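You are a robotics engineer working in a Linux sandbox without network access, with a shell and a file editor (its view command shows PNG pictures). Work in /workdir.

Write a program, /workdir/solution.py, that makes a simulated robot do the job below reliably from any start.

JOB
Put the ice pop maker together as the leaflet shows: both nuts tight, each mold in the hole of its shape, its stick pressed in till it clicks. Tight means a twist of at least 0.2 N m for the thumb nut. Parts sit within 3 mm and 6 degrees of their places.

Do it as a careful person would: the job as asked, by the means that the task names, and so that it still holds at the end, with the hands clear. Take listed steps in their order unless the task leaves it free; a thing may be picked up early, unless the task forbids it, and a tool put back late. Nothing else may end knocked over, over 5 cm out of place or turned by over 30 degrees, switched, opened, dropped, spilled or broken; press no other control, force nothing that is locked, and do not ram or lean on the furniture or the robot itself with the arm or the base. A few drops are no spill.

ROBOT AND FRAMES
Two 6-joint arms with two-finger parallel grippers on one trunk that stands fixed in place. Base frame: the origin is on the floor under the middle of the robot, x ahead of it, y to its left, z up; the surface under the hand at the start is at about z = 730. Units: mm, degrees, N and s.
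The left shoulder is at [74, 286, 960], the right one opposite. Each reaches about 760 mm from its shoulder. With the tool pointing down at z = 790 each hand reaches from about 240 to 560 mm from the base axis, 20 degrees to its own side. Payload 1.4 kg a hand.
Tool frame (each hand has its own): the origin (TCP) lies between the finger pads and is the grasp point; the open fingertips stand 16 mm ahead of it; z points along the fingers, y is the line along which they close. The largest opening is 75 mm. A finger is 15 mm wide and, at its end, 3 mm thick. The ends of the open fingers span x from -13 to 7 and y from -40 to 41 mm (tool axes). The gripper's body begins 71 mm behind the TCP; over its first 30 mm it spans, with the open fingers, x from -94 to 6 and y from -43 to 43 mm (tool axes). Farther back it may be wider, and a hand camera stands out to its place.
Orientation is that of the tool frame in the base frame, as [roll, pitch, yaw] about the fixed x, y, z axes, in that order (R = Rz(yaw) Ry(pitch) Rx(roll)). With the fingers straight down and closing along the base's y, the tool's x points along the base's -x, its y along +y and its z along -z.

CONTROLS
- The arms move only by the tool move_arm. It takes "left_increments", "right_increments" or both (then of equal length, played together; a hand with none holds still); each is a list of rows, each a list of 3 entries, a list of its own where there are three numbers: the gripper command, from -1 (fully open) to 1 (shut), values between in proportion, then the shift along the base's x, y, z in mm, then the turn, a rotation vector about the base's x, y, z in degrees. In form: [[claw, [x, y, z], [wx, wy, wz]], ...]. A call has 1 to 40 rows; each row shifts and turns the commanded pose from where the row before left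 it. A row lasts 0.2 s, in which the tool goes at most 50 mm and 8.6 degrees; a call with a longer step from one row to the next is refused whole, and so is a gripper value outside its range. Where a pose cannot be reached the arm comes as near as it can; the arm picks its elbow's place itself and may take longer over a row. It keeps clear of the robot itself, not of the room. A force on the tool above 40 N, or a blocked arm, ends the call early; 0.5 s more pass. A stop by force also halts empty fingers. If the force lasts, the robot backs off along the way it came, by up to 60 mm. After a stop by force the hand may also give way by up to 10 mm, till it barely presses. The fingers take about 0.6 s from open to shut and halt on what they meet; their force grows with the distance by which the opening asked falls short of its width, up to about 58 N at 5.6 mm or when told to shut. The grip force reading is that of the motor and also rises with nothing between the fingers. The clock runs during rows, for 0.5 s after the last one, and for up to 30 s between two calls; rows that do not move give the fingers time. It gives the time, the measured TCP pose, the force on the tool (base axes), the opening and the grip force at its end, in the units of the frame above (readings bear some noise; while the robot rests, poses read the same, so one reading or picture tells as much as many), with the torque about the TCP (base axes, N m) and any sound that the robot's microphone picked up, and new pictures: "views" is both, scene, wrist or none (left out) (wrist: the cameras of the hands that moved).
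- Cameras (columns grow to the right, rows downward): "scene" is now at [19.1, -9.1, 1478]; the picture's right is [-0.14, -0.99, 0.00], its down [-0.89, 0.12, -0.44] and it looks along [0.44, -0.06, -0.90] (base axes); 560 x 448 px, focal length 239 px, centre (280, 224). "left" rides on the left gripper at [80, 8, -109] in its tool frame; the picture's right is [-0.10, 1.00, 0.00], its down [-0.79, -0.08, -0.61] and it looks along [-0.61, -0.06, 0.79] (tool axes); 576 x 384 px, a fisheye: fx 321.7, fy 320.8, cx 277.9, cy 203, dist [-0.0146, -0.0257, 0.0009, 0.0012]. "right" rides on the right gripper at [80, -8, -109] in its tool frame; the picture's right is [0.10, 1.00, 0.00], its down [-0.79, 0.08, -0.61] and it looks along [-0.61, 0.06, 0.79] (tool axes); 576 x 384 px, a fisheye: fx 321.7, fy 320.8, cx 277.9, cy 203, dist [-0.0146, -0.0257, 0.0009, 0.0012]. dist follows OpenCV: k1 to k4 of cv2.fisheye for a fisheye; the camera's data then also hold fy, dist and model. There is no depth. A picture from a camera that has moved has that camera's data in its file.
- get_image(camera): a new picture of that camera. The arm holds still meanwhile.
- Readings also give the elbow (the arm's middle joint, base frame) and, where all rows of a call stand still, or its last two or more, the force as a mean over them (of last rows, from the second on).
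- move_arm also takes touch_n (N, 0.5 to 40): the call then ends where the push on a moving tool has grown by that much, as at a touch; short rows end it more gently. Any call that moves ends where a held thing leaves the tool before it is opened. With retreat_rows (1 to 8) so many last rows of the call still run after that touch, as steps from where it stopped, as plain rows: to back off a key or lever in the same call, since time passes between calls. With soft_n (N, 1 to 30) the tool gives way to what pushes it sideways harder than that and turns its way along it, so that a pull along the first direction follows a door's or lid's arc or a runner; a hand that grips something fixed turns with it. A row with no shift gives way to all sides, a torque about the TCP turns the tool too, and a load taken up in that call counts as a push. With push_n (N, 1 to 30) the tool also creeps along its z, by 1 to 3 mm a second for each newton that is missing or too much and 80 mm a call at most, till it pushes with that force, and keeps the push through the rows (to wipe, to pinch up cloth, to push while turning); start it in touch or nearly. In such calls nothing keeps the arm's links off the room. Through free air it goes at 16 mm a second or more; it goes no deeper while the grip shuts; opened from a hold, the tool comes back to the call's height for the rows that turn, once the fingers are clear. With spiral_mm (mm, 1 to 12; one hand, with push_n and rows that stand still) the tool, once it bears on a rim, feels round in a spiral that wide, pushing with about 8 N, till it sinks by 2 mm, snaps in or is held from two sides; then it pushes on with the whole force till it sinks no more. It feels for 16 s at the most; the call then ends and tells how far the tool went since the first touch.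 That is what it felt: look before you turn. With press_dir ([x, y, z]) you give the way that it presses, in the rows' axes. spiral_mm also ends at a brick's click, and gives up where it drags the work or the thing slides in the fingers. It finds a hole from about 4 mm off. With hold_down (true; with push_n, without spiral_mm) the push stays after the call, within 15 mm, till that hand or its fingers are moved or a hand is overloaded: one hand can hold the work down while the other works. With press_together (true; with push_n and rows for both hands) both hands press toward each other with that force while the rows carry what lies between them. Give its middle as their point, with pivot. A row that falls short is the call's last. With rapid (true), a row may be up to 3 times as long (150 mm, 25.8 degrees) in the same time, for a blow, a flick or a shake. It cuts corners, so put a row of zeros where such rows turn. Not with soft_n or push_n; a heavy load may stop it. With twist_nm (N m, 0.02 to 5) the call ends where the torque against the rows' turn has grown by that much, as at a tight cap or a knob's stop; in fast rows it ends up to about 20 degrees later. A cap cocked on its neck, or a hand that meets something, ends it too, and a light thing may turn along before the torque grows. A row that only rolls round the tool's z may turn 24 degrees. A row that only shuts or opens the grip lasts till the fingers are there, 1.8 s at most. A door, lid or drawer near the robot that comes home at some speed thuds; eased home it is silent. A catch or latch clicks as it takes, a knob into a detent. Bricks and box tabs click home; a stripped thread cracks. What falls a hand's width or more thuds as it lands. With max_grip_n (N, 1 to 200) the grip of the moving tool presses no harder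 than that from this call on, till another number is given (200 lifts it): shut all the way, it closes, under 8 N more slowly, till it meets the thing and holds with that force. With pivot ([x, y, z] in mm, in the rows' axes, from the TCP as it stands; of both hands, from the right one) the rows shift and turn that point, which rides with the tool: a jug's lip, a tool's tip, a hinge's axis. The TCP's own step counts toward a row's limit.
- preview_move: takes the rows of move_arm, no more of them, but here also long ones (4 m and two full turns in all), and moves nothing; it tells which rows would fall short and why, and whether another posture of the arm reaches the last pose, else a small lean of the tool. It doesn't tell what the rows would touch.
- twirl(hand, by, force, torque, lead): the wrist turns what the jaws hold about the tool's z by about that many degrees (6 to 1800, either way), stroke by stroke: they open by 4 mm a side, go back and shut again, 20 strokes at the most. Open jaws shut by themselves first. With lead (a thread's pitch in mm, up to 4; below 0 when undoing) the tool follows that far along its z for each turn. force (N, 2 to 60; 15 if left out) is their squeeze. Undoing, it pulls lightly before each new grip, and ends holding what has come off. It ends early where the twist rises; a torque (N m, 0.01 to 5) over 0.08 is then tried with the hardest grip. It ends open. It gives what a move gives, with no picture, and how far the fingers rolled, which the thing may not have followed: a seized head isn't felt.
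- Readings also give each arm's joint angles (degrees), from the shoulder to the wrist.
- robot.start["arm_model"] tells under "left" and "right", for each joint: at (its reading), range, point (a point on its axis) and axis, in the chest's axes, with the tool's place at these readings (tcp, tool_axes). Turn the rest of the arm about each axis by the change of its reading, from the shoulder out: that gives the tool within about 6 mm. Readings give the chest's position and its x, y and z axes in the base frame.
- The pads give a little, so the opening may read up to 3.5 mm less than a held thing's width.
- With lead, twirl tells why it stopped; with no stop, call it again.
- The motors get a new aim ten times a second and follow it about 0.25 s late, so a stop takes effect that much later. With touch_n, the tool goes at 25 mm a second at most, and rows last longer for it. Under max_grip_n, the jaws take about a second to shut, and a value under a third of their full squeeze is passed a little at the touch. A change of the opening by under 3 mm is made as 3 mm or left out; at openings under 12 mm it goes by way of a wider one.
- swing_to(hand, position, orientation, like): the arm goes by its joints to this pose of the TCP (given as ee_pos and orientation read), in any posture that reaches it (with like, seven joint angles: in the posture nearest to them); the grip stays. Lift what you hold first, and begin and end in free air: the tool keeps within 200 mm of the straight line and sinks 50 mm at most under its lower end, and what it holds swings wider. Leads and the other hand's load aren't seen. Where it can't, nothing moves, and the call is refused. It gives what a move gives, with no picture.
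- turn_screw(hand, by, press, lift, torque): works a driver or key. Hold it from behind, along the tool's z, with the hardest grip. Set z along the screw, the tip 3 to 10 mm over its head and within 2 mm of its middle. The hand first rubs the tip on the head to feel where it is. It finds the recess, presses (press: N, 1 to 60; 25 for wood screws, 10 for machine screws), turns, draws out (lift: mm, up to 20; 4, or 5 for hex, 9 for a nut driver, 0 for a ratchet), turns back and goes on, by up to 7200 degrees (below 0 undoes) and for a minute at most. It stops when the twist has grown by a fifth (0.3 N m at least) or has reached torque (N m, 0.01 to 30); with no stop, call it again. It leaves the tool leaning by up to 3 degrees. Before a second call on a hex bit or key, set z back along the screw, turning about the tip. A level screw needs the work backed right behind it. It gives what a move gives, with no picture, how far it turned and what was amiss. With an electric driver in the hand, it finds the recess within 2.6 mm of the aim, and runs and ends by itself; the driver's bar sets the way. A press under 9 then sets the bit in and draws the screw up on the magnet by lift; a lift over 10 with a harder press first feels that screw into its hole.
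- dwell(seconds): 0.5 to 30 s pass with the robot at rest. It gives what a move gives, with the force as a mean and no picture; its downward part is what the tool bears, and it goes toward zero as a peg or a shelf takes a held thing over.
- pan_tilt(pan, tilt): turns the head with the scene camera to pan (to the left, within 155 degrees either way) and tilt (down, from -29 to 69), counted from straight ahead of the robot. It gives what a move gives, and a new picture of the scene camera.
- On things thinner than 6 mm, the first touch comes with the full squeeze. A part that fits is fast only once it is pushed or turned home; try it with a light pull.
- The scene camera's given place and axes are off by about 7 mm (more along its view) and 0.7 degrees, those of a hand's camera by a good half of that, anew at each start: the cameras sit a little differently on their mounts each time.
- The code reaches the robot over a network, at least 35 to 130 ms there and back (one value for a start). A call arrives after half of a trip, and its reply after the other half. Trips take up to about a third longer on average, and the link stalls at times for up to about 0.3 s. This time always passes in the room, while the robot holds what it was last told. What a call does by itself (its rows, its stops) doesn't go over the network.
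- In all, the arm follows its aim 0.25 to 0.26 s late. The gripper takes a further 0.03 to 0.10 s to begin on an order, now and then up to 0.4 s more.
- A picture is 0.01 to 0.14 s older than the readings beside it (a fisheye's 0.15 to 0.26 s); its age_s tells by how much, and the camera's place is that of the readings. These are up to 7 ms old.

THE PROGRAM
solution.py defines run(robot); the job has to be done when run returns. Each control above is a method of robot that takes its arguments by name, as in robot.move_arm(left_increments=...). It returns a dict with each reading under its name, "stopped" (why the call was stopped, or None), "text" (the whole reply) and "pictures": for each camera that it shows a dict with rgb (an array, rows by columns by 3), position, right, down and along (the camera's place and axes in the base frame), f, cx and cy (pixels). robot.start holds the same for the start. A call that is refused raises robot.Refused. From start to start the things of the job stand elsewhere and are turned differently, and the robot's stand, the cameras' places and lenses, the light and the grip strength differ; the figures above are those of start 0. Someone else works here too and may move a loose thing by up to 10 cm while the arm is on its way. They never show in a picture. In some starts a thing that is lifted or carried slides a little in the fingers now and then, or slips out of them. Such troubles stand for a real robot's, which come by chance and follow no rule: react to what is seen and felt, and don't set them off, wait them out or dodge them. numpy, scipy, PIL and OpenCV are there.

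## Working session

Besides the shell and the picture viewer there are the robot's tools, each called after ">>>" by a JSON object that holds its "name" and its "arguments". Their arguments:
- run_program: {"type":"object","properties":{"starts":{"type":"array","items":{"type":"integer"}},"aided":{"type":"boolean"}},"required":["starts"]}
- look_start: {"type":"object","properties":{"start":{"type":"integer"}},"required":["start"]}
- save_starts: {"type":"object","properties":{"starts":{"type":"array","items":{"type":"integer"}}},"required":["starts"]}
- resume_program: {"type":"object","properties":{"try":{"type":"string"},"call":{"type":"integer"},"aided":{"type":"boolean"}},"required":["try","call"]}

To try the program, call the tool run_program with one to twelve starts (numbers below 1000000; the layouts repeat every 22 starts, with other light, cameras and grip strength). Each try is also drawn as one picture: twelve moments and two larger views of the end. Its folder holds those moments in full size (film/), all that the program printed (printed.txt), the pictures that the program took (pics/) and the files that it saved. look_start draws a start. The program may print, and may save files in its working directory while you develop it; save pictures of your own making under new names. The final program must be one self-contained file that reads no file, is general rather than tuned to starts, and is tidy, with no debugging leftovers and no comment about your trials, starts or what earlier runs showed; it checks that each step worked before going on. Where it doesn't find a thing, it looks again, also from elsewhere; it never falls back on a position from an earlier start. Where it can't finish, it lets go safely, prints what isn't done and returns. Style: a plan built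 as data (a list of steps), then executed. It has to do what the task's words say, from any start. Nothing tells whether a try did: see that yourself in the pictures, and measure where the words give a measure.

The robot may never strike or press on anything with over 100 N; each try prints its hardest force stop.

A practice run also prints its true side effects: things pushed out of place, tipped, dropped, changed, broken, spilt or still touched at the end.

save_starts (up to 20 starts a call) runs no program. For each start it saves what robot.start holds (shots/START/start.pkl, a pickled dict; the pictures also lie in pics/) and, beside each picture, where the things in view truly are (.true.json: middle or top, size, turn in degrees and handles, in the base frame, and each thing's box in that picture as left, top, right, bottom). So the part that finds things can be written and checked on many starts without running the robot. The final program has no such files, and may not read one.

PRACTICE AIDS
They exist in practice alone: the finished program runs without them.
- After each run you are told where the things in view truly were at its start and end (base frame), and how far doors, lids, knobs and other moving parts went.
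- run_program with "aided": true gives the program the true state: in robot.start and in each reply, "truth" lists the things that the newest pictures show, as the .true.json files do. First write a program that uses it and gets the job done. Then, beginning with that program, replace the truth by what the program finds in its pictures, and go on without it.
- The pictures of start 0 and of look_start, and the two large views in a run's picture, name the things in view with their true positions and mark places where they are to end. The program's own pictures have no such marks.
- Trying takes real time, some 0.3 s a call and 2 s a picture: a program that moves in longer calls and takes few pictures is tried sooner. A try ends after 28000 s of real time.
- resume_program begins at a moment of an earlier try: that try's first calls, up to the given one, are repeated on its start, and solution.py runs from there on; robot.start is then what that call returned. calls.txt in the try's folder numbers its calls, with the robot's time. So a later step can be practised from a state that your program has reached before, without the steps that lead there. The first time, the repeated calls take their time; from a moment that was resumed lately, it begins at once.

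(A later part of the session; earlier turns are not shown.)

```bash
cd /workdir; wc -l src/*.py; ls runs | tail -20
```

```text
   156 src/a_geom.py
   147 src/b_shapes.py
   101 src/b_things.py
   174 src/c_camera.py
   463 src/d_world.py
   186 src/e_find.py
   127 src/f_space.py
   219 src/g_rig.py
   177 src/h_survey.py
   120 src/i_grasps.py
   364 src/j_planner.py
    79 src/k_seats.py
   301 src/l_handling.py
   238 src/m_fitting.py
   179 src/n_job.py
     8 src/o_run.py
  3039 total
036_start37
036_start39
036_start41
036_start56
036_start67
036_start69
037_start41
037_start67
037_start69
038_start24
038_start26
038_start27
038_start28
038_start29
038_start30
038_start32
038_start33
038_start40
038_start42
039_start30
```

```bash
cd /workdir; cat src/m_fitting.py
```

```text
# ------------------------------------------------------------------ fitting the parts

SEATED, SETTLING = np.array([0.6, 0.6, 0.4, 0.6, 0.6, 1.5]), np.array([1.5, 1.5, 2.5, 1.5, 1.5, 1.5])
NUT_OPENING, TIGHT = 40.0, 0.33


class Fitter(Handler):
    """Puts parts into their seats, screws them on and presses them home."""

    def feel_for(self, body, height):
        """Circles ever wider with a held thing that bears on a rim, until its middle sinks below a height."""
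        hand = body.arm.hand
        aim, circle = self.aims[hand], rot(Z, range(0, 360, 30)) @ X
        for radius in (3, 4.5) if body.kind == "nut" else (4, 5.5, 7, 8.5, 10):  # A stud sways along with a nut.
            self.steer(hand, [shifted(aim, radius * way) for way in circle], 8, 8, 0)
            if body.centre[2] < height:
                break
        self.steer(hand, [aim], 8, 8)

    def insert(self, body, seat, T):
        """Lowers a held part into its seat, past each rim on the way, and keeps hold of it."""
        hand, body.goal = body.arm.hand, seat.parent.T @ T

        def over(height):
            return shifted(seat.parent.T @ T, height * Z)

        def level(height):
            return apply(over(height), body.shape.centre)[2]

        self.travel(hand, over(seat.gates[0][0] + 14) @ invert(body.grip))
        for gate, play in seat.gates:
            past, deep = gate - min(gate / 2, 7), gate - min(gate + 1, 12)
            for attempt in range(10 if body.kind == "nut" else 6):
                if attempt or body.centre[2] > level(gate + 20):
                    self.line_up(body, over(gate + 9), 2)
                self.check_hold(body, wary=attempt in (2, 4))
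                astray = CHANCE.normal(size=6) * (1, 1, 0, 0, 0, 30 / body.shape.radius) * 0.4 * (attempt % 6)
                self.line_up(body, over(gate + 3) @ twist(astray), play, seat.gates[0][0] - gate)
                ease = self.strain(hand) + 4
                self.sink(body, over(deep) @ twist(astray), ease)
                if body.centre[2] > level(past):
                    self.feel_for(body, level(gate - 3))
                    self.sink(body, shifted(body.T, (level(deep) - body.centre[2]) * Z), ease)
                if body.centre[2] < level(past):
                    break
                self.world.jolt(body.arm)
                self.world.loosen([seat.parent], SEATED)
                self.world.slip(body, 2)
                self.lower(hand, -10)
            else:
                raise Failure(f"the {body.kind} does not go in")
        if seat.force:
            self.line_up(body, over(WAIST + 4), 2)
            return self.wedge(body, seat, over)
        if gate > 25:
            self.line_up(body, over(6), 2, tries=1)
        self.sink(body, shifted(body.T, (level(-4) - body.centre[2]) * Z), ease)
        if body.centre[2] > level(4) and family(body.kind) != "stick":
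            self.feel_for(body, level(3))

    def inward(self, stick):
        """The way to push on a stick: down, and a little toward the plate's middle lest the assembly tip."""
        plate = self.world.one("plate")
        return unit(-0.18 * plate.T[:3, 1] * np.sign(apply(invert(plate.T), stick.centre)[1]) - Z)

    def drive(self, body, hand, way, depth, forces):
        """Pushes the tool down by a depth, harder while it is held up, unless a thing clicks; gives the last force."""
        arm, start, touch = self.arms[hand], self.aims[hand], self.arms[hand].reading[:3, 3]
        gone, stage = 0.0, 0
        for _ in range(50):
            force = forces[stage]
            aim = links(hand, straining(hand, shifted(start, -(gone + 4) * Z), force * way))[0]
            through, way_gone = self.steer(hand, [aim], 7, 2, 2), touch - arm.reading[:3, 3]
            stage = max(stage + int(way_gone[2] < gone + 2.5) - int(way_gone[2] > gone + 6), 0)
            gone = way_gone[2]
            if body.clicked or not through or gone > depth or stage == len(forces) or norm(way_gone[:2]) > 12:
                break
        self.steer(hand, [shifted(start, -gone * Z)], 20, 5)
        self.world.jolt(arm)
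        self.world.shake()
        return force

    def wedge(self, stick, seat, over):
        """Pushes a held stick into a mold that grips its blade, with a look before and another on the way."""
        hand = stick.arm.hand
        for goal in (11, -8):
            self.look(hand)
            height = misfit(stick, seat)[1]
            if not stick.clicked:
                self.line_up(stick, over(min(height, WAIST)), 1.0, CAP, 3)
                self.drive(stick, hand, self.inward(stick), height - goal, np.arange(0, seat.force + 1, 2))

    def set_in(self, body, seat, T):
        """Puts a held part into its seat, lets go of it and makes sure that it sits there."""
        world, hand = self.world, body.arm.hand
        self.insert(body, seat, T)
        self.lower(hand, 0)
        self.let_go(hand)
        world.loosen([body], SETTLING)
        world.shake(0.5)
        self.look(hand)
        margin = 2 if seat.parent.kind == "rack" else 1
        if not sits(body, seat, margin):
            world.loosen([body], 2 * SETTLING)
            self.scan(hand, apply(body.T, body.shape.skin(120)[0]), 2, near=170, flattest=75)
        self.expect_no_surprise()
        if not sits(body, seat, margin):
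            raise Failure(f"the {body.kind} does not sit in its place")
        if family(body.kind) != "stick":
            T = seat.parent.T @ T
            world.tie(body, T, seat.parent, SEATED, T[:3, :3], T[:3, 3])

    def lay_aside(self, body):
        """Frees the hand that holds a thing; a stick goes into the rack if it can."""
        for seat in rack_seats(self.world) if family(body.kind) == "stick" and not body.doubted else ():
            leg = Planner(self.world, body).leg(seat)
            if leg and leg.to == "seat":
                return self.set_in(body, seat, leg.T)
        return super().lay_aside(body)

    def twist_nut(self, hand, stand, degrees, press=0.0, **options):
        """Turns the tool clockwise about a stud, pressing down by so much for all but the last of the way."""
        T, turns = self.arms[hand].T, np.linspace(0, degrees, 1 + math.ceil(degrees / 8))[1:]
        about = stand.T @ turned(np.zeros(3), -turns) @ invert(stand.T)
        sunk = press * (turns < degrees - 20)
        return self.follow(hand, shifted(about @ T, -sunk[:, None] * Z), 8.5, **options)

    def start_nut(self, nut, seat):
        """Sets a held nut on its stud and gives it the first turn."""
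        hand, stand = nut.arm.hand, seat.parent
        poses = sweep(self.world, hand, stand)
        self.insert(nut, seat, turned(NUT_STARTS * Z, azimuth((invert(stand.T) @ poses[1] @ nut.grip)[:3, 0])))
        if not sits(nut, seat, 1.3):
            raise Failure("the nut has gone down beside the stud")
        self.twist_nut(hand, stand, 4 * len(poses) - 12, twist_nm=0.2)
        self.lower(hand, 0)
        self.world.jolt(nut.arm)
        self.world.pass_to(nut, None)
        self.world.put(nut, stand.T @ pose(at=NUT_STARTS * Z), SEATED)

    def regrip_nut(self, hand, poses, index, force):
        """Opens the fingers round a nut, rolls them to one of the poses of the sweep and shuts them again."""
        arm = self.arms[hand]
        self.open_to(hand, NUT_OPENING)
        now = (poses[:, :3, 0] @ arm.T[:3, 0]).argmax()
        way = np.linspace(now, index, 1 + math.ceil(abs(now - index) / 4)).round().astype(int)
        self.follow(hand, poses[way], 20, rapid=True)
        self.settle(hand, poses[index], 1.5, 1.5, 2)
        self.open_to(hand, 0, max_grip_n=force)
        if not 21 < arm.opening < 30:
            raise Failure("the nut is not between the fingers")

    def tighten(self, hand, stand, poses):
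        """Turns a nut on in small steps with a hard grip; tells whether the twist has risen far enough."""
        self.regrip_nut(hand, poses, max(len(poses) // 2 - 10, 0), 200)
        torques = [0.0]
        while len(torques) < 24 and min(torques[-2:]) < TIGHT and torques[-1] < TIGHT + 0.09:
            self.twist_nut(hand, stand, 3)
            torques.append(self.reply[hand + "_torque"][2])
        self.relax(hand)
        return np.sort(torques)[-3:].mean() > TIGHT - 0.05

    def screw_down(self, nut, seat, hand):
        """Turns a nut that sits on its stud, stroke by stroke, until it is tight."""
        world, arm, stand = self.world, self.arms[hand], seat.parent
        poses = sweep(world, hand, stand)
        if norm(arm.T[:3, 3] - poses[0, :3, 3]) > 10:
            self.reach(nut, hand, invert(nut.T) @ poses[0], NUT_OPENING)
        for _ in range(10 + 900 // len(poses)):
            self.regrip_nut(hand, poses, 0, 15)
            if self.twist_nut(hand, stand, 4 * len(poses) - 8, 3, twist_nm=0.15):
                continue
            self.open_to(hand, NUT_OPENING)
            world.shake()
            world.put(nut, stand.T @ pose(at=(NUT_ENDS + 1.5) * Z), np.array([1, 1, 2.5, 1, 1, 1]))
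            self.look(hand)
            poses = sweep(world, hand, stand)
            if apply(invert(stand.T), nut.T[:3, 3])[2] < NUT_ENDS + 3 and self.tighten(hand, stand, poses):
                self.let_go(hand)
                world.shake(2)
                self.look(hand)
                return
        raise Failure("the nut does not come tight")

    def pressing(self, body, sites, force):
        """The best hand, pose in a thing's frame and opening with which the fingertips bear on one of some sites."""
        options, tips = [], block((-4.5, 5.8), (0,), FINGERTIP[2:])
        for (point, axis, opening, cost), side, lean in itertools.product(sites, (1, -1), range(-40, 41, 5)):
            along_fingers = rot(axis, lean) @ -Z
            R = np.c_[np.cross(side * axis, along_fingers), side * axis, along_fingers]
            lowest = min(tips @ R.T, key=lambda tip: tip[2]) if lean else R @ FINGERTIP
            options.append((pose(R, point - lowest), opening, cost + (lean / 40) ** 2))
        every = Grasps(*map(np.array, zip(*options)))
        poses, best = body.T @ every.poses, (np.inf,)
        for hand in HANDS:
            space = Space(self.world, hand, [body], alone=True)
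            costs = hardship(space, [backed(poses, distance) for distance in (0, 25, STAND_OFF)], every.widths)
            costs += every.costs + yielding(hand, poses, force) + self.whim * CHANCE.random(len(costs))
            if costs.min() < best[0]:
                best = costs.min(), hand, every.poses[costs.argmin()], every.widths[costs.argmin()]
        if len(best) == 1:
            raise Failure(f"no hand can press on the {body.kind}")
        return best[1:]

    def press(self, body, sites, way, height, forces):
        """Pushes with the fingertips on a thing that has so far still to go; gives the last force."""
        hand, local, opening = self.pressing(body, sites, forces[-1] * way)
        world, arm = self.world, self.arms[hand]
        self.reach(body, hand, shifted(local, 4 * Z), opening)
        self.lower(hand, 4)
        force = self.drive(body, hand, way, height + 14, forces)
        body.T = shifted(body.T, -np.clip((body.T @ local - arm.T)[2, 3], 0, height) * Z)
        self.slide(hand, backed(arm.T, STAND_OFF), pace=8)
        world.shake(1.5)
        world.loosen([body], np.array([0.5, 0.5, 2, 1, 1, 1]))
        self.look(hand)
        return force

    def press_home(self, stick, seat):
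        """Pushes on a stick's cap at both sides of the handle until it clicks."""
        sites, height = [((CAP + 4) * Z, X, 27, 0), ((CAP + 4) * Z, Y, 17, 1)], max(misfit(stick, seat)[1], 0)
        forces = (6, 12, 17, 21, 25, 29, 33, 37) if height < 8 else (*range(0, 20, 2), 22, 26, 30, 34)
        force = self.press(stick, sites, self.inward(stick), height, forces)
        if not stick.clicked and (misfit(stick, seat)[1] > 0.8 or force < 29):
            raise Failure(f"the {stick.kind} does not click")

    def straighten(self):
        """Presses the plate level again, if the stands have rocked in their sockets and stuck there."""
        base, plate = self.world.one("base"), built_in(self.world, "plate", "top")
        for ends in ((1, -1), (1,), (-1,), ()):
            rise = plate.T[:3, 1] @ base.T[:3, 2]
            if abs(rise) < 2.2 * RAD:
                return
            sites = [(np.array([end * 112, 25 * np.sign(rise), PLATE_TOP]), axis, 3, 0)
                     for end in ends for axis in rot(Z, range(0, 180, 30)) @ X]
            if sites:
                self.press(plate, sites, -Z, 0, (8, 16, 22))
        raise Failure("the plate does not lie level")
```

```bash
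cd /workdir; cat src/d_world.py
```

```text
# ------------------------------------------------------------------ the estimate of arms and things

LEVEL = np.array([1, 1, 0, 0, 0, 1.0])
SLIP = np.array([0.8, 0.2, 0.8, 0.6, 2.0, 0.6])
BALL = unit(block((-1, 0, 1), (-1, 0, 1), (-1, 0, 1))[np.arange(27) != 13])


def read_pose(reply, hand):
    R = Rotation.from_euler("xyz", reply[hand + "_orientation"], degrees=True).as_matrix()
    return pose(R, reply[hand + "_ee_pos"])


@functools.lru_cache(maxsize=None)
def clouds(shape):
    return [np.vstack([solid.corners, solid.skin(60)[0]]) for solid in shape.solids]


class Arm:
    """An arm's readings, and the errors that lie between them and the truth."""

    FOOT, ZERO, MOUNT, FLEX, PLAY, DRIFT = (slice(6 * k, 6 * k + 6) for k in range(6))
    TYPICAL = np.r_[np.zeros(18), 0, 0.04, 0.03, 0.28, 0.35, 0, 0.135, 0.17, 0.17, 0.14, 0.18, 0.05, np.zeros(6)]
    SPREAD = np.r_[9, 9, 9, 0.7, 0.7, 0.7, 1, 1.2, 1.2, 3, 3, 3, 3, 3, 3, 0.4, 0.4, 0.4,
                   0, 0.015, 0.02, 0.12, 0.2, 0, 0.04, 0.08, 0.08, 0.06, 0.06, 0.04, 0.04, 0.03, 0.04, 0.07, 0.07, 0.07]
    BENDING = np.array([0.15, 0.15, 0.2, 0.35, 0.35, 0.35])
    MASSES = np.array([1.4, 1.0, 0.45, 0.4, 0.7])

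    def __init__(self, hand, first, reply):
        self.hand, self.slot = hand, np.arange(first, first + 36)
        self.errors = self.TYPICAL.copy()
        self.q, self.slack = joints(hand, read_pose(reply, hand))[0], np.zeros(6)
        self.load, self.span = None, 0.0
        self.read(reply)

    def read(self, reply):
        """Takes a reply's readings; returns how far the joints went."""
        self.reading, self.opening = read_pose(reply, self.hand), reply[self.hand + "_gripper_width"]
        travel = joints(self.hand, self.reading)[0] - self.q
        self.q, self.slack = self.q + travel, np.clip(self.slack + travel / 0.135, -1, 1)
        return norm(travel)

    def strains(self, q, slack):
        """The torque of gravity on each joint, and the side of its play at which the joint rests."""
        T, points, axes = links(self.hand, q)
        centres = np.vstack([(points[1:5] + points[2:]) / 2, apply(T, (-40, 0, -90))])
        weights = np.triu(np.tile(self.MASSES, (6, 1)), -1) * 9.81e-3
        arms = weights @ centres - weights.sum(1)[:, None] * points
        torques = axes[:, 1] * arms[:, 0] - axes[:, 0] * arms[:, 1]
        side = np.tanh(torques / 0.1)
        return torques, side - (1 - abs(side)) * slack

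    def bias(self, q, slack):
        torques, side = self.strains(q, slack)
        e = self.errors
        return e[self.ZERO] + e[self.DRIFT] + e[self.FLEX] * torques + e[self.PLAY] * side

    @property
    def foot(self):
        return twist(self.errors[self.FOOT], ARM_FOOT[self.hand])

    def true(self, q, slack):
        return self.foot @ links(self.hand, q + self.bias(q, slack))[0]

    @property
    def T(self):
        return self.true(self.q, self.slack)

    def nearly(self, q):
        """The tool's true poses at some joint readings, near enough for planning."""
        return self.foot @ links(self.hand, q + self.offset)[0]

    def balls(self, q):
        return apply(self.foot, arm_balls(self.hand, q + self.offset).reshape(-1, 3)).reshape(*q.shape[:-1], -1, 3)

    @property
    def offset(self):
        return self.bias(self.q, self.slack)

    def solve(self, T):
        """The joint readings, near enough for planning, at which the tool is truly at T, and their room."""
        q, room = joints(self.hand, invert(self.foot) @ T)
        q, room = q - self.offset, np.minimum(room, joints(self.hand, T)[1] + 3)
        return q, np.minimum(room, np.minimum(q - JOINT_RANGE[:, 0], JOINT_RANGE[:, 1] - q).min(-1))

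    def reading_for(self, T):
        """What the arm will read when its tool has gone from here to the true pose T."""
        true = joints(self.hand, invert(self.foot) @ T)[0]
        way = true - self.q - self.bias(self.q, self.slack)
        slack = np.clip(self.slack + way / 0.06, -1, 1)
        return links(self.hand, true - self.bias(self.q + way, slack))[0]

    def jacobian(self, about):
        """How the errors shift and turn the tool, about a point."""
        _, points, axes = links(self.hand, self.q + self.errors[self.ZERO])
        each = np.c_[np.cross(axes, about - points) * RAD, axes].T
        torques, side = self.strains(self.q, self.slack)
        return np.hstack([carried(ARM_FOOT[self.hand], about), each, np.zeros((6, 6)), each * torques, each * side, each])

    def fingers(self):
        return [(FINGERS[side], self.T @ pose(at=Y * side * self.opening / 2)) for side in (1, -1)]


class Body:
    """A thing at pose T. While a hand holds it, grip is its pose in the tool's frame.

    Evidence is how much of its edges the last pictures should show, support the share that they did show.
    On its way to a seat, goal is its pose there. Once it is built in, home names its place.
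    """

    def __init__(self, kind, slot):
        self.kind, self.shape, self.slot = kind, SHAPES[kind], slot
        self.T, self.arm, self.grip = np.eye(4), None, None
        self.support = self.evidence = self.bore = 0.0
        self.doubted, self.clicked, self.goal, self.home = False, False, None, None

    @property
    def centre(self):
        return apply(self.T, self.shape.centre)

    @property
    def merit(self):
        return self.evidence * (self.support - 0.3)


class World:
    """Arms, scene camera and things, with the covariance of their errors (a Kalman filter)."""

    CAMERA = np.arange(72, 78)

    def __init__(self, reply):
        self.arms = {hand: Arm(hand, 36 * k, reply) for k, hand in enumerate(HANDS)}
        self.scene, self.bodies = np.zeros(6), []
        self.table, self.floor = np.array([[150.0, -700], [800, 700]]), TABLE
        self.casts = {name: [] for name in ("scene", *HANDS)}
        self.P = np.diag(np.r_[Arm.SPREAD, Arm.SPREAD, 5, 5, 8, 0.7, 0.7, 0.7] ** 2)
        self.add("platform", np.eye(4), np.array([1, 1, 2, 0.1, 0.1, 0.1]))

    def read(self, reply):
        for arm in self.arms.values():
            kept, i = math.exp(-arm.read(reply) / 20), arm.slot[Arm.DRIFT]
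            arm.errors[Arm.DRIFT] *= kept
            self.P[i] *= kept
            self.P[:, i] *= kept
            self.P[i, i] += (1 - kept ** 2) * Arm.SPREAD[Arm.DRIFT] ** 2
        self.refresh()

    def refresh(self):
        for body in self.bodies:
            if body.arm:
                body.T = body.arm.T @ body.grip

    def all(self, kind):
        return [body for body in self.bodies if kind in body.kind]

    def one(self, kind):
        return next(iter(self.all(kind)), None)

    def add(self, kind, T, spread):
        body = Body(kind, len(self.P) + np.arange(6))
        self.P = np.pad(self.P, (0, 6))
        self.bodies.append(body)
        self.put(body, T, spread)
        return body

    def remove(self, body):
        kept = np.setdiff1d(np.arange(len(self.P)), body.slot)
        self.P = self.P[np.ix_(kept, kept)]
        self.bodies.remove(body)
        for other in self.bodies:
            other.slot = np.searchsorted(kept, other.slot)

    def put(self, body, T, spread, arm=None, axes=np.eye(3), about=None):
        """Starts a thing's estimate anew, at rest or in an arm's hand."""
        if body.arm and body.arm.load is body:
            body.arm.load = None
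        body.T, body.arm = T, arm
        if arm:
            body.grip, arm.load, arm.span = invert(arm.T) @ T, body, arm.opening
        self.P[body.slot] = self.P[:, body.slot] = 0
        self.loosen([body], spread, axes, about)

    def pass_to(self, body, arm):
        """Notes that a thing rides with an arm from now on, or with none."""
        before = self.jacobian(body, body.centre)
        if body.arm and body.arm.load is body:
            body.arm.load = None
        body.arm = arm
        if arm:
            body.grip, arm.load, arm.span = invert(arm.T) @ body.T, body, arm.opening
        after, G = self.jacobian(body, body.centre), np.eye(len(self.P))
        G[body.slot] += np.linalg.solve(after[:, body.slot], before - after)
        self.P = G @ self.P @ G.T

    def tie(self, body, T, holder, spread, axes, about):
        """Takes in that an arm or a thing keeps a thing at T, give or take spread along and about some axes."""
        H = self.jacobian(body, about)
        if isinstance(holder, Arm):
            H[:, holder.slot] -= holder.jacobian(about)
        else:
            H -= self.jacobian(holder, about)
        way = T @ invert(body.T)
        self.learn(in_axes(axes.T) @ H, in_axes(axes.T) @ np.r_[apply(way, about) - about, turn_of(way[:3, :3])], spread)

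    def jolt(self, arm):
        """Allows that an arm bends under a load, or springs back from one."""
        i = arm.slot[Arm.DRIFT]
        self.P[i, i] += Arm.BENDING ** 2

    def loosen(self, bodies, spread, axes=np.eye(3), about=None):
        """Allows that things may have shifted and turned together by about that much."""
        G = np.zeros((len(self.P), 6))
        for body in bodies:
            lever = carried(bodies[0].centre if about is None else about, body.centre)
            G[body.slot] = in_axes(body.T[:3, :3].T) @ lever @ in_axes(axes) * spread
        self.P += G @ G.T

    def slip(self, body, amount=1):
        """Allows that a held thing has slid in the fingers; a stand's wide faces keep it flat to them."""
        spread = SLIP * (1, 1, 1, 0.15, 1, 0.15) if body.kind == "stand" else SLIP
        self.loosen([body], amount * spread, body.arm.T[:3, :3], apply(body.arm.T, PAD))

    def jacobian(self, body, about):
        """How the errors shift and turn a thing, about a point."""
        H = np.zeros((6, len(self.P)))
        H[:, body.slot] = carried(body.centre, about) @ in_axes(body.T[:3, :3])
        if body.arm:
            H[:, body.arm.slot] = body.arm.jacobian(about)
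        return H

    def camera_jacobian(self, picture, about, moving=True):
        H, arm = np.zeros((6, len(self.P))), self.arms.get(picture.name)
        if arm and moving:
            H[:, arm.slot] = arm.jacobian(about)
        slot = arm.slot[Arm.MOUNT] if arm else self.CAMERA
        H[:, slot] = carried(picture.T[:3, 3], about) @ in_axes(picture.T[:3, :3])
        return H

    def correct(self, change):
        for arm in self.arms.values():
            arm.errors += change[arm.slot]
        self.scene += change[self.CAMERA]
        for body in self.bodies:
            own = twist(change[body.slot], body.shape.centre)
            body.T = body.T @ own
            if body.arm:
                body.grip = body.grip @ own
        self.refresh()

    def learn(self, H, surprise, noise):
        """Takes in that H times the errors is known to be surprise, give or take noise."""
        gain = np.linalg.solve(H @ self.P @ H.T + np.diag(np.square(noise)), H @ self.P).T
        self.correct(gain @ surprise)
        self.P -= gain @ H @ self.P

    def picture(self, name, data):
        """A picture just taken, with the robot's own parts in it marked."""
        picture = Picture(name, data)
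        if name in self.arms:
            arm = self.arms[name]
            picture.q, picture.slack, picture.tool = arm.q, arm.slack, arm.T
            picture.mount = invert(arm.reading) @ picture.told
        self.aim(picture)
        self.mask(picture)
        self.balance(picture)
        return picture

    def balance(self, picture):
        """Takes a camera's colour cast out, going by the robot's own grey parts."""
        if picture.name in self.arms:
            patch = block((7,), np.linspace(8, 13, 5), np.linspace(-50, -28, 12))
            fingers = zip(self.arms[picture.name].fingers(), (1, -1))
            grey = np.vstack([apply(T, patch * (1, side, 1)) for (_, T), side in fingers])
        else:
            grey = block(np.linspace(60, 140, 8), np.linspace(-200, 200, 30), (859,))
        colours = sample(picture.rgb, picture.pixels(grey)[None])[0]
        self.casts[picture.name].append(np.median(colours / (colours.mean(1, keepdims=True) + 1e-3), 0))
        picture.rgb /= np.median(self.casts[picture.name], 0).clip(0.85, 1.15).astype(np.float32)

    def aim(self, picture):
        arm = self.arms.get(picture.name)
        if arm:
            picture.T = arm.true(picture.q, picture.slack) @ picture.mount @ twist(arm.errors[Arm.MOUNT])
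        else:
            picture.T = picture.told @ twist(self.scene)

    def mask(self, picture):
        picture.cover[:] = FAR
        for arm in self.arms.values():
            own = arm.hand == picture.name
            pieces = arm.fingers() + [(PALM, arm.T), (CAMERA, arm.T)][:1 if own else 2]
            picture.hide([apply(T, cloud) for shape, T in pieces for cloud in clouds(shape)], 2 if own else 3)
            if not own:
                picture.hide([centre + BALL * ARM_BALL for centre in arm.balls(arm.q)], 3)

    def sights(self, pictures, bodies, current, with_fingers):
        """For each thing in each picture: the thing, its edges, its pose, and how the errors move it there."""
        for picture in pictures:
            self.aim(picture)
            for body in bodies:
                others = [(other.shape, other.T) for other in self.bodies if other is not body]
                edges = Edges(picture, body.shape, body.T, others)
                if edges.weights.sum() > 4:
                    H = self.jacobian(body, body.centre) - self.camera_jacobian(picture, body.centre)
                    H[:, :self.CAMERA[-1] + 1] *= current
                    yield body, edges, body.T, H
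            if with_fingers and picture.name in self.arms:
                for shape, T in self.arms[picture.name].fingers():
                    bare = copy.copy(picture)
                    bare.cover = np.full_like(picture.cover, FAR)
                    edges = Edges(bare, shape, T, [])
                    edges.keep(edges.by_colour & (shape.points[edges.index, 2] > -25))
                    yield None, edges, T, -self.camera_jacobian(picture, apply(T, shape.centre), moving=False)

    def fit(self, pictures, bodies=None, current=True, with_fingers=False):
        """Refines the estimate by the edges in pictures; those that are not current leave the arms alone."""
        bodies = [body for body in self.bodies if body.kind != "leaflet"] if bodies is None else bodies
        total, limit, absent = np.zeros(len(self.P)), 40.0, []
        for body in bodies:
            body.support = body.evidence = 0.0
        for _ in range(6):
            sights = [sight for sight in self.sights(pictures, bodies, current, with_fingers) if sight[0] not in absent]
            if not sights:
                self.correct(-total)
                return
            H = np.vstack([np.vstack([sight[3], np.zeros(len(self.P))]) for sight in sights])
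            own = [0.12] * 6 if current else [0.6, 0.6, 0.6, 0.3, 0.3, 0.3]
            noise = np.ravel([own + [0.7 if body and body.arm else 0.2] for body, *_ in sights])
            S = H @ self.P @ H.T + np.diag(noise ** 2)
            blocks = [slice(7 * k, 7 * k + 7) for k in range(len(sights))]
            for (_, edges, T, _), k in zip(sights, blocks):
                edges.search(T, S[k, k], limit)
            pull, strength, supports = anneal([sight[1] for sight in sights], blocks, S, H @ total)
            change = self.P @ H.T @ pull - total
            self.correct(change)
            total += change
            moved = max(abs(sight[1].jacobian @ (H[k] @ change)).max() for sight, k in zip(sights, blocks))
            for body in set(sight[0] for sight in sights) - {None}:
                mine = np.array([each for sight, each in zip(sights, supports) if sight[0] is body])
                body.support, body.evidence = mine[:, 0].sum() / mine[:, 1].sum(), mine[:, 1].sum()
            unseen = [body for body in bodies if body not in absent and body.evidence and body.support < 0.3]
            if limit < 40:
                absent += unseen
            if moved < 1.5 and not unseen:
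                break
            limit = float(np.clip(moved, 3, limit / 2))
        self.P -= self.P @ H.T @ np.linalg.solve(np.eye(len(S)) + strength @ S, strength) @ H @ self.P
        self.P = (self.P + self.P.T) / 2
        for picture in pictures:
            self.aim(picture)

    def guesses(self, body):
        """Where else a thing may lie: for each guess, the arguments with which put() starts from it."""
        if body.arm:
            axes, pad = body.arm.T[:3, :3], apply(body.arm.T, PAD)
            slides = [np.r_[7 * way, 0, 0, 0] for way in rot(Y, range(0, 360, 60)) @ X]
            slides += [np.r_[0, 0, 0, degrees * Y] for degrees in (0, 8, -8)]
            return [(twist(in_axes(axes) @ slide, pad) @ body.T, np.array([3, 0.4, 3, 1, 5, 1]), body.arm, axes, pad)
                    for slide in slides]
        if body.kind not in PARTS:
            return [(T, np.array([12, 12, 0.5, 0.1, 0.1, 3]))
                    for T in shifted(body.T, block((0, -35, 35), (0, -25, 25), (0,)))]
        poses = [body.T]
        if body.kind == "nut":  # Its outline is much the same from all sides.
            own, leans = body.T[:3, 2], ((0, 360), (26, 60), (90, 45))
            for axis in np.vstack([rot(Z, range(0, 360, step)) @ rot(Y, lean) @ Z for lean, step in leans]):
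                axis = -axis if axis @ own < -0.5 else axis
                poses.append(twist(np.r_[0, 0, 0, unit(np.cross(own, axis)) * angle(own, axis)], body.centre) @ body.T)
        return [(T, np.array([4, 4, 2, 4, 4, 6])) for T in poses]

    def refit(self, pictures, body, margin=1.3):
        """Seeks the edges of a thing farther off, and takes what is found if it matches clearly better."""
        start, P = body.T, self.P.copy()
        least = min(max(body.support + 0.15, 0.55), 0.74) if body.arm else 0.55
        best = margin * max(body.merit, 0.1 * body.evidence), start, body.grip, body.support, body.evidence, P
        for guess in self.guesses(body):
            self.P = P.copy()
            self.put(body, *guess)
            self.fit(pictures, [body], current=False)
            if body.support > least and body.merit > best[0]:
                best = body.merit, body.T, body.grip, body.support, body.evidence, self.P
        _, body.T, body.grip, body.support, body.evidence, self.P = best
        body.bore *= max(start[:3, 2] @ body.T[:3, 2], 0)

    def built(self):
        return [body for body in self.bodies if body.home]

    def shake(self, amount=1.0):
        """Allows that the assembly has slid on the table, and rocked on its stands."""
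        base, built = self.one("base"), self.built()
        self.loosen([base] + built, amount * np.array([1, 1, 0.05, 0.02, 0.02, 0.5]))
        self.loosen(built, amount * np.array([0.4, 0.4, 0.15, 0.5, 0.2, 0.1]), base.T[:3, :3], base.centre)
        for body in built:
            self.loosen([body], np.full(6, 0.15 * math.sqrt(amount)))

    def visible(self, picture, points):
        eye = picture.T[:3, 3]
        distances, rays = norm(points - eye), unit(points - eye)
        seen = picture.shows(picture.pixels(points), distances)
        for body in self.bodies:
            seen &= depth_of(body.shape, body.T, eye, rays) > distances - 1.5
        return seen

    def coloured(self, picture, body):
        """The share of a thing's visible side that has its colour in a picture."""
        points = apply(body.T, body.shape.skin(120)[0])
        points = points[self.visible(picture, points)]
        if len(points) < 12:
            return 1.0
        least, drop = COLOURS[body.shape.colour][1:]
        values = feature(body.shape.colour, sample(picture.rgb, picture.pixels(points)[None]))
        return (values > least - drop / 3).mean()

    def watch(self, pictures):
        """Follows things that have shifted a little, and casts doubt on those that are gone."""
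        for _ in range(2):
            evidence = sum(body.evidence for body in self.built())
            if evidence > 60 and sum(body.support * body.evidence for body in self.built()) < 0.5 * evidence:
                self.shake(6)
                self.fit(pictures, [self.one("base")] + self.built())
        for body in self.bodies:
            part = body.kind in PARTS
            if body.kind in FIXTURES or body.evidence < (25 if part else 150) or body.support > 0.35:
                continue
            if not body.arm:
                self.refit(pictures, body)
            if part and body.support < 0.3 and (body.evidence > 45 or body.arm):
                body.doubted |= min(self.coloured(picture, body) for picture in pictures) < 0.6
            body.doubted |= body.support < 0.15 and not part

    def turn_up(self, pictures, nut):
        """Turns a nut's model over if the pictures show its bore on top; tells whether it did."""
        for picture in pictures:
            eye = apply(invert(nut.T), picture.T[:3, 3])
            under = eye[2] < NUT_TOP / 2
            height = 0 if under else NUT_TOP
            points = apply(nut.T, np.vstack([ring(2 * r, 2 * r, r, height) for r in (1, 3, 8)]))
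            pixels_a_mm = abs(eye[2] - height) / (eye @ eye) * picture.focal[0]
            if pixels_a_mm > 0.35 and self.visible(picture, points).all():
                middle, inner, outer = sample(picture.rgb, picture.pixels(points)[None])[0, :, 2].reshape(3, -1)
                dark = min(middle.min(), inner.min()) < 0.62 * np.median(outer)
                nut.bore += pixels_a_mm * (3 if dark else -1) * (1 if under else -1)
        if nut.bore < 0:
            self.put(nut, nut.T @ pose(rot(X, 180), NUT_TOP * Z), np.array([1, 1, 1, 2, 2, 2.0]), nut.arm)
            nut.bore *= -1
            return True
        return False


def anneal(all_edges, blocks, S, already):
    """Matches edges ever more strictly. S is the covariance of their shifts, already what was applied."""
    shift, strength, drive = np.zeros(len(S)), np.zeros_like(S), np.zeros(len(S))
    for share in np.linspace(0, 1, 9):
        supports = []
        for edges, k in zip(all_edges, blocks):
            J, spread = edges.jacobian, (0.55 * edges.reach) ** (1 - share) * 0.7 ** share
            found, weights = edges.match(J @ shift[k], spread)
            supports.append((weights.sum(), edges.weights.sum()))
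            weights = weights * ramp(weights.sum() / edges.weights.sum(), 0.15, 0.5) / spread ** 2
            strength[k, k] = J.T @ (J * weights[:, None])
            drive[k] = J.T @ (weights * found) + strength[k, k] @ already[k]
        pull = np.linalg.solve(np.eye(len(S)) + strength @ S, drive)
        shift = S @ pull - already
    return pull, strength, supports
```

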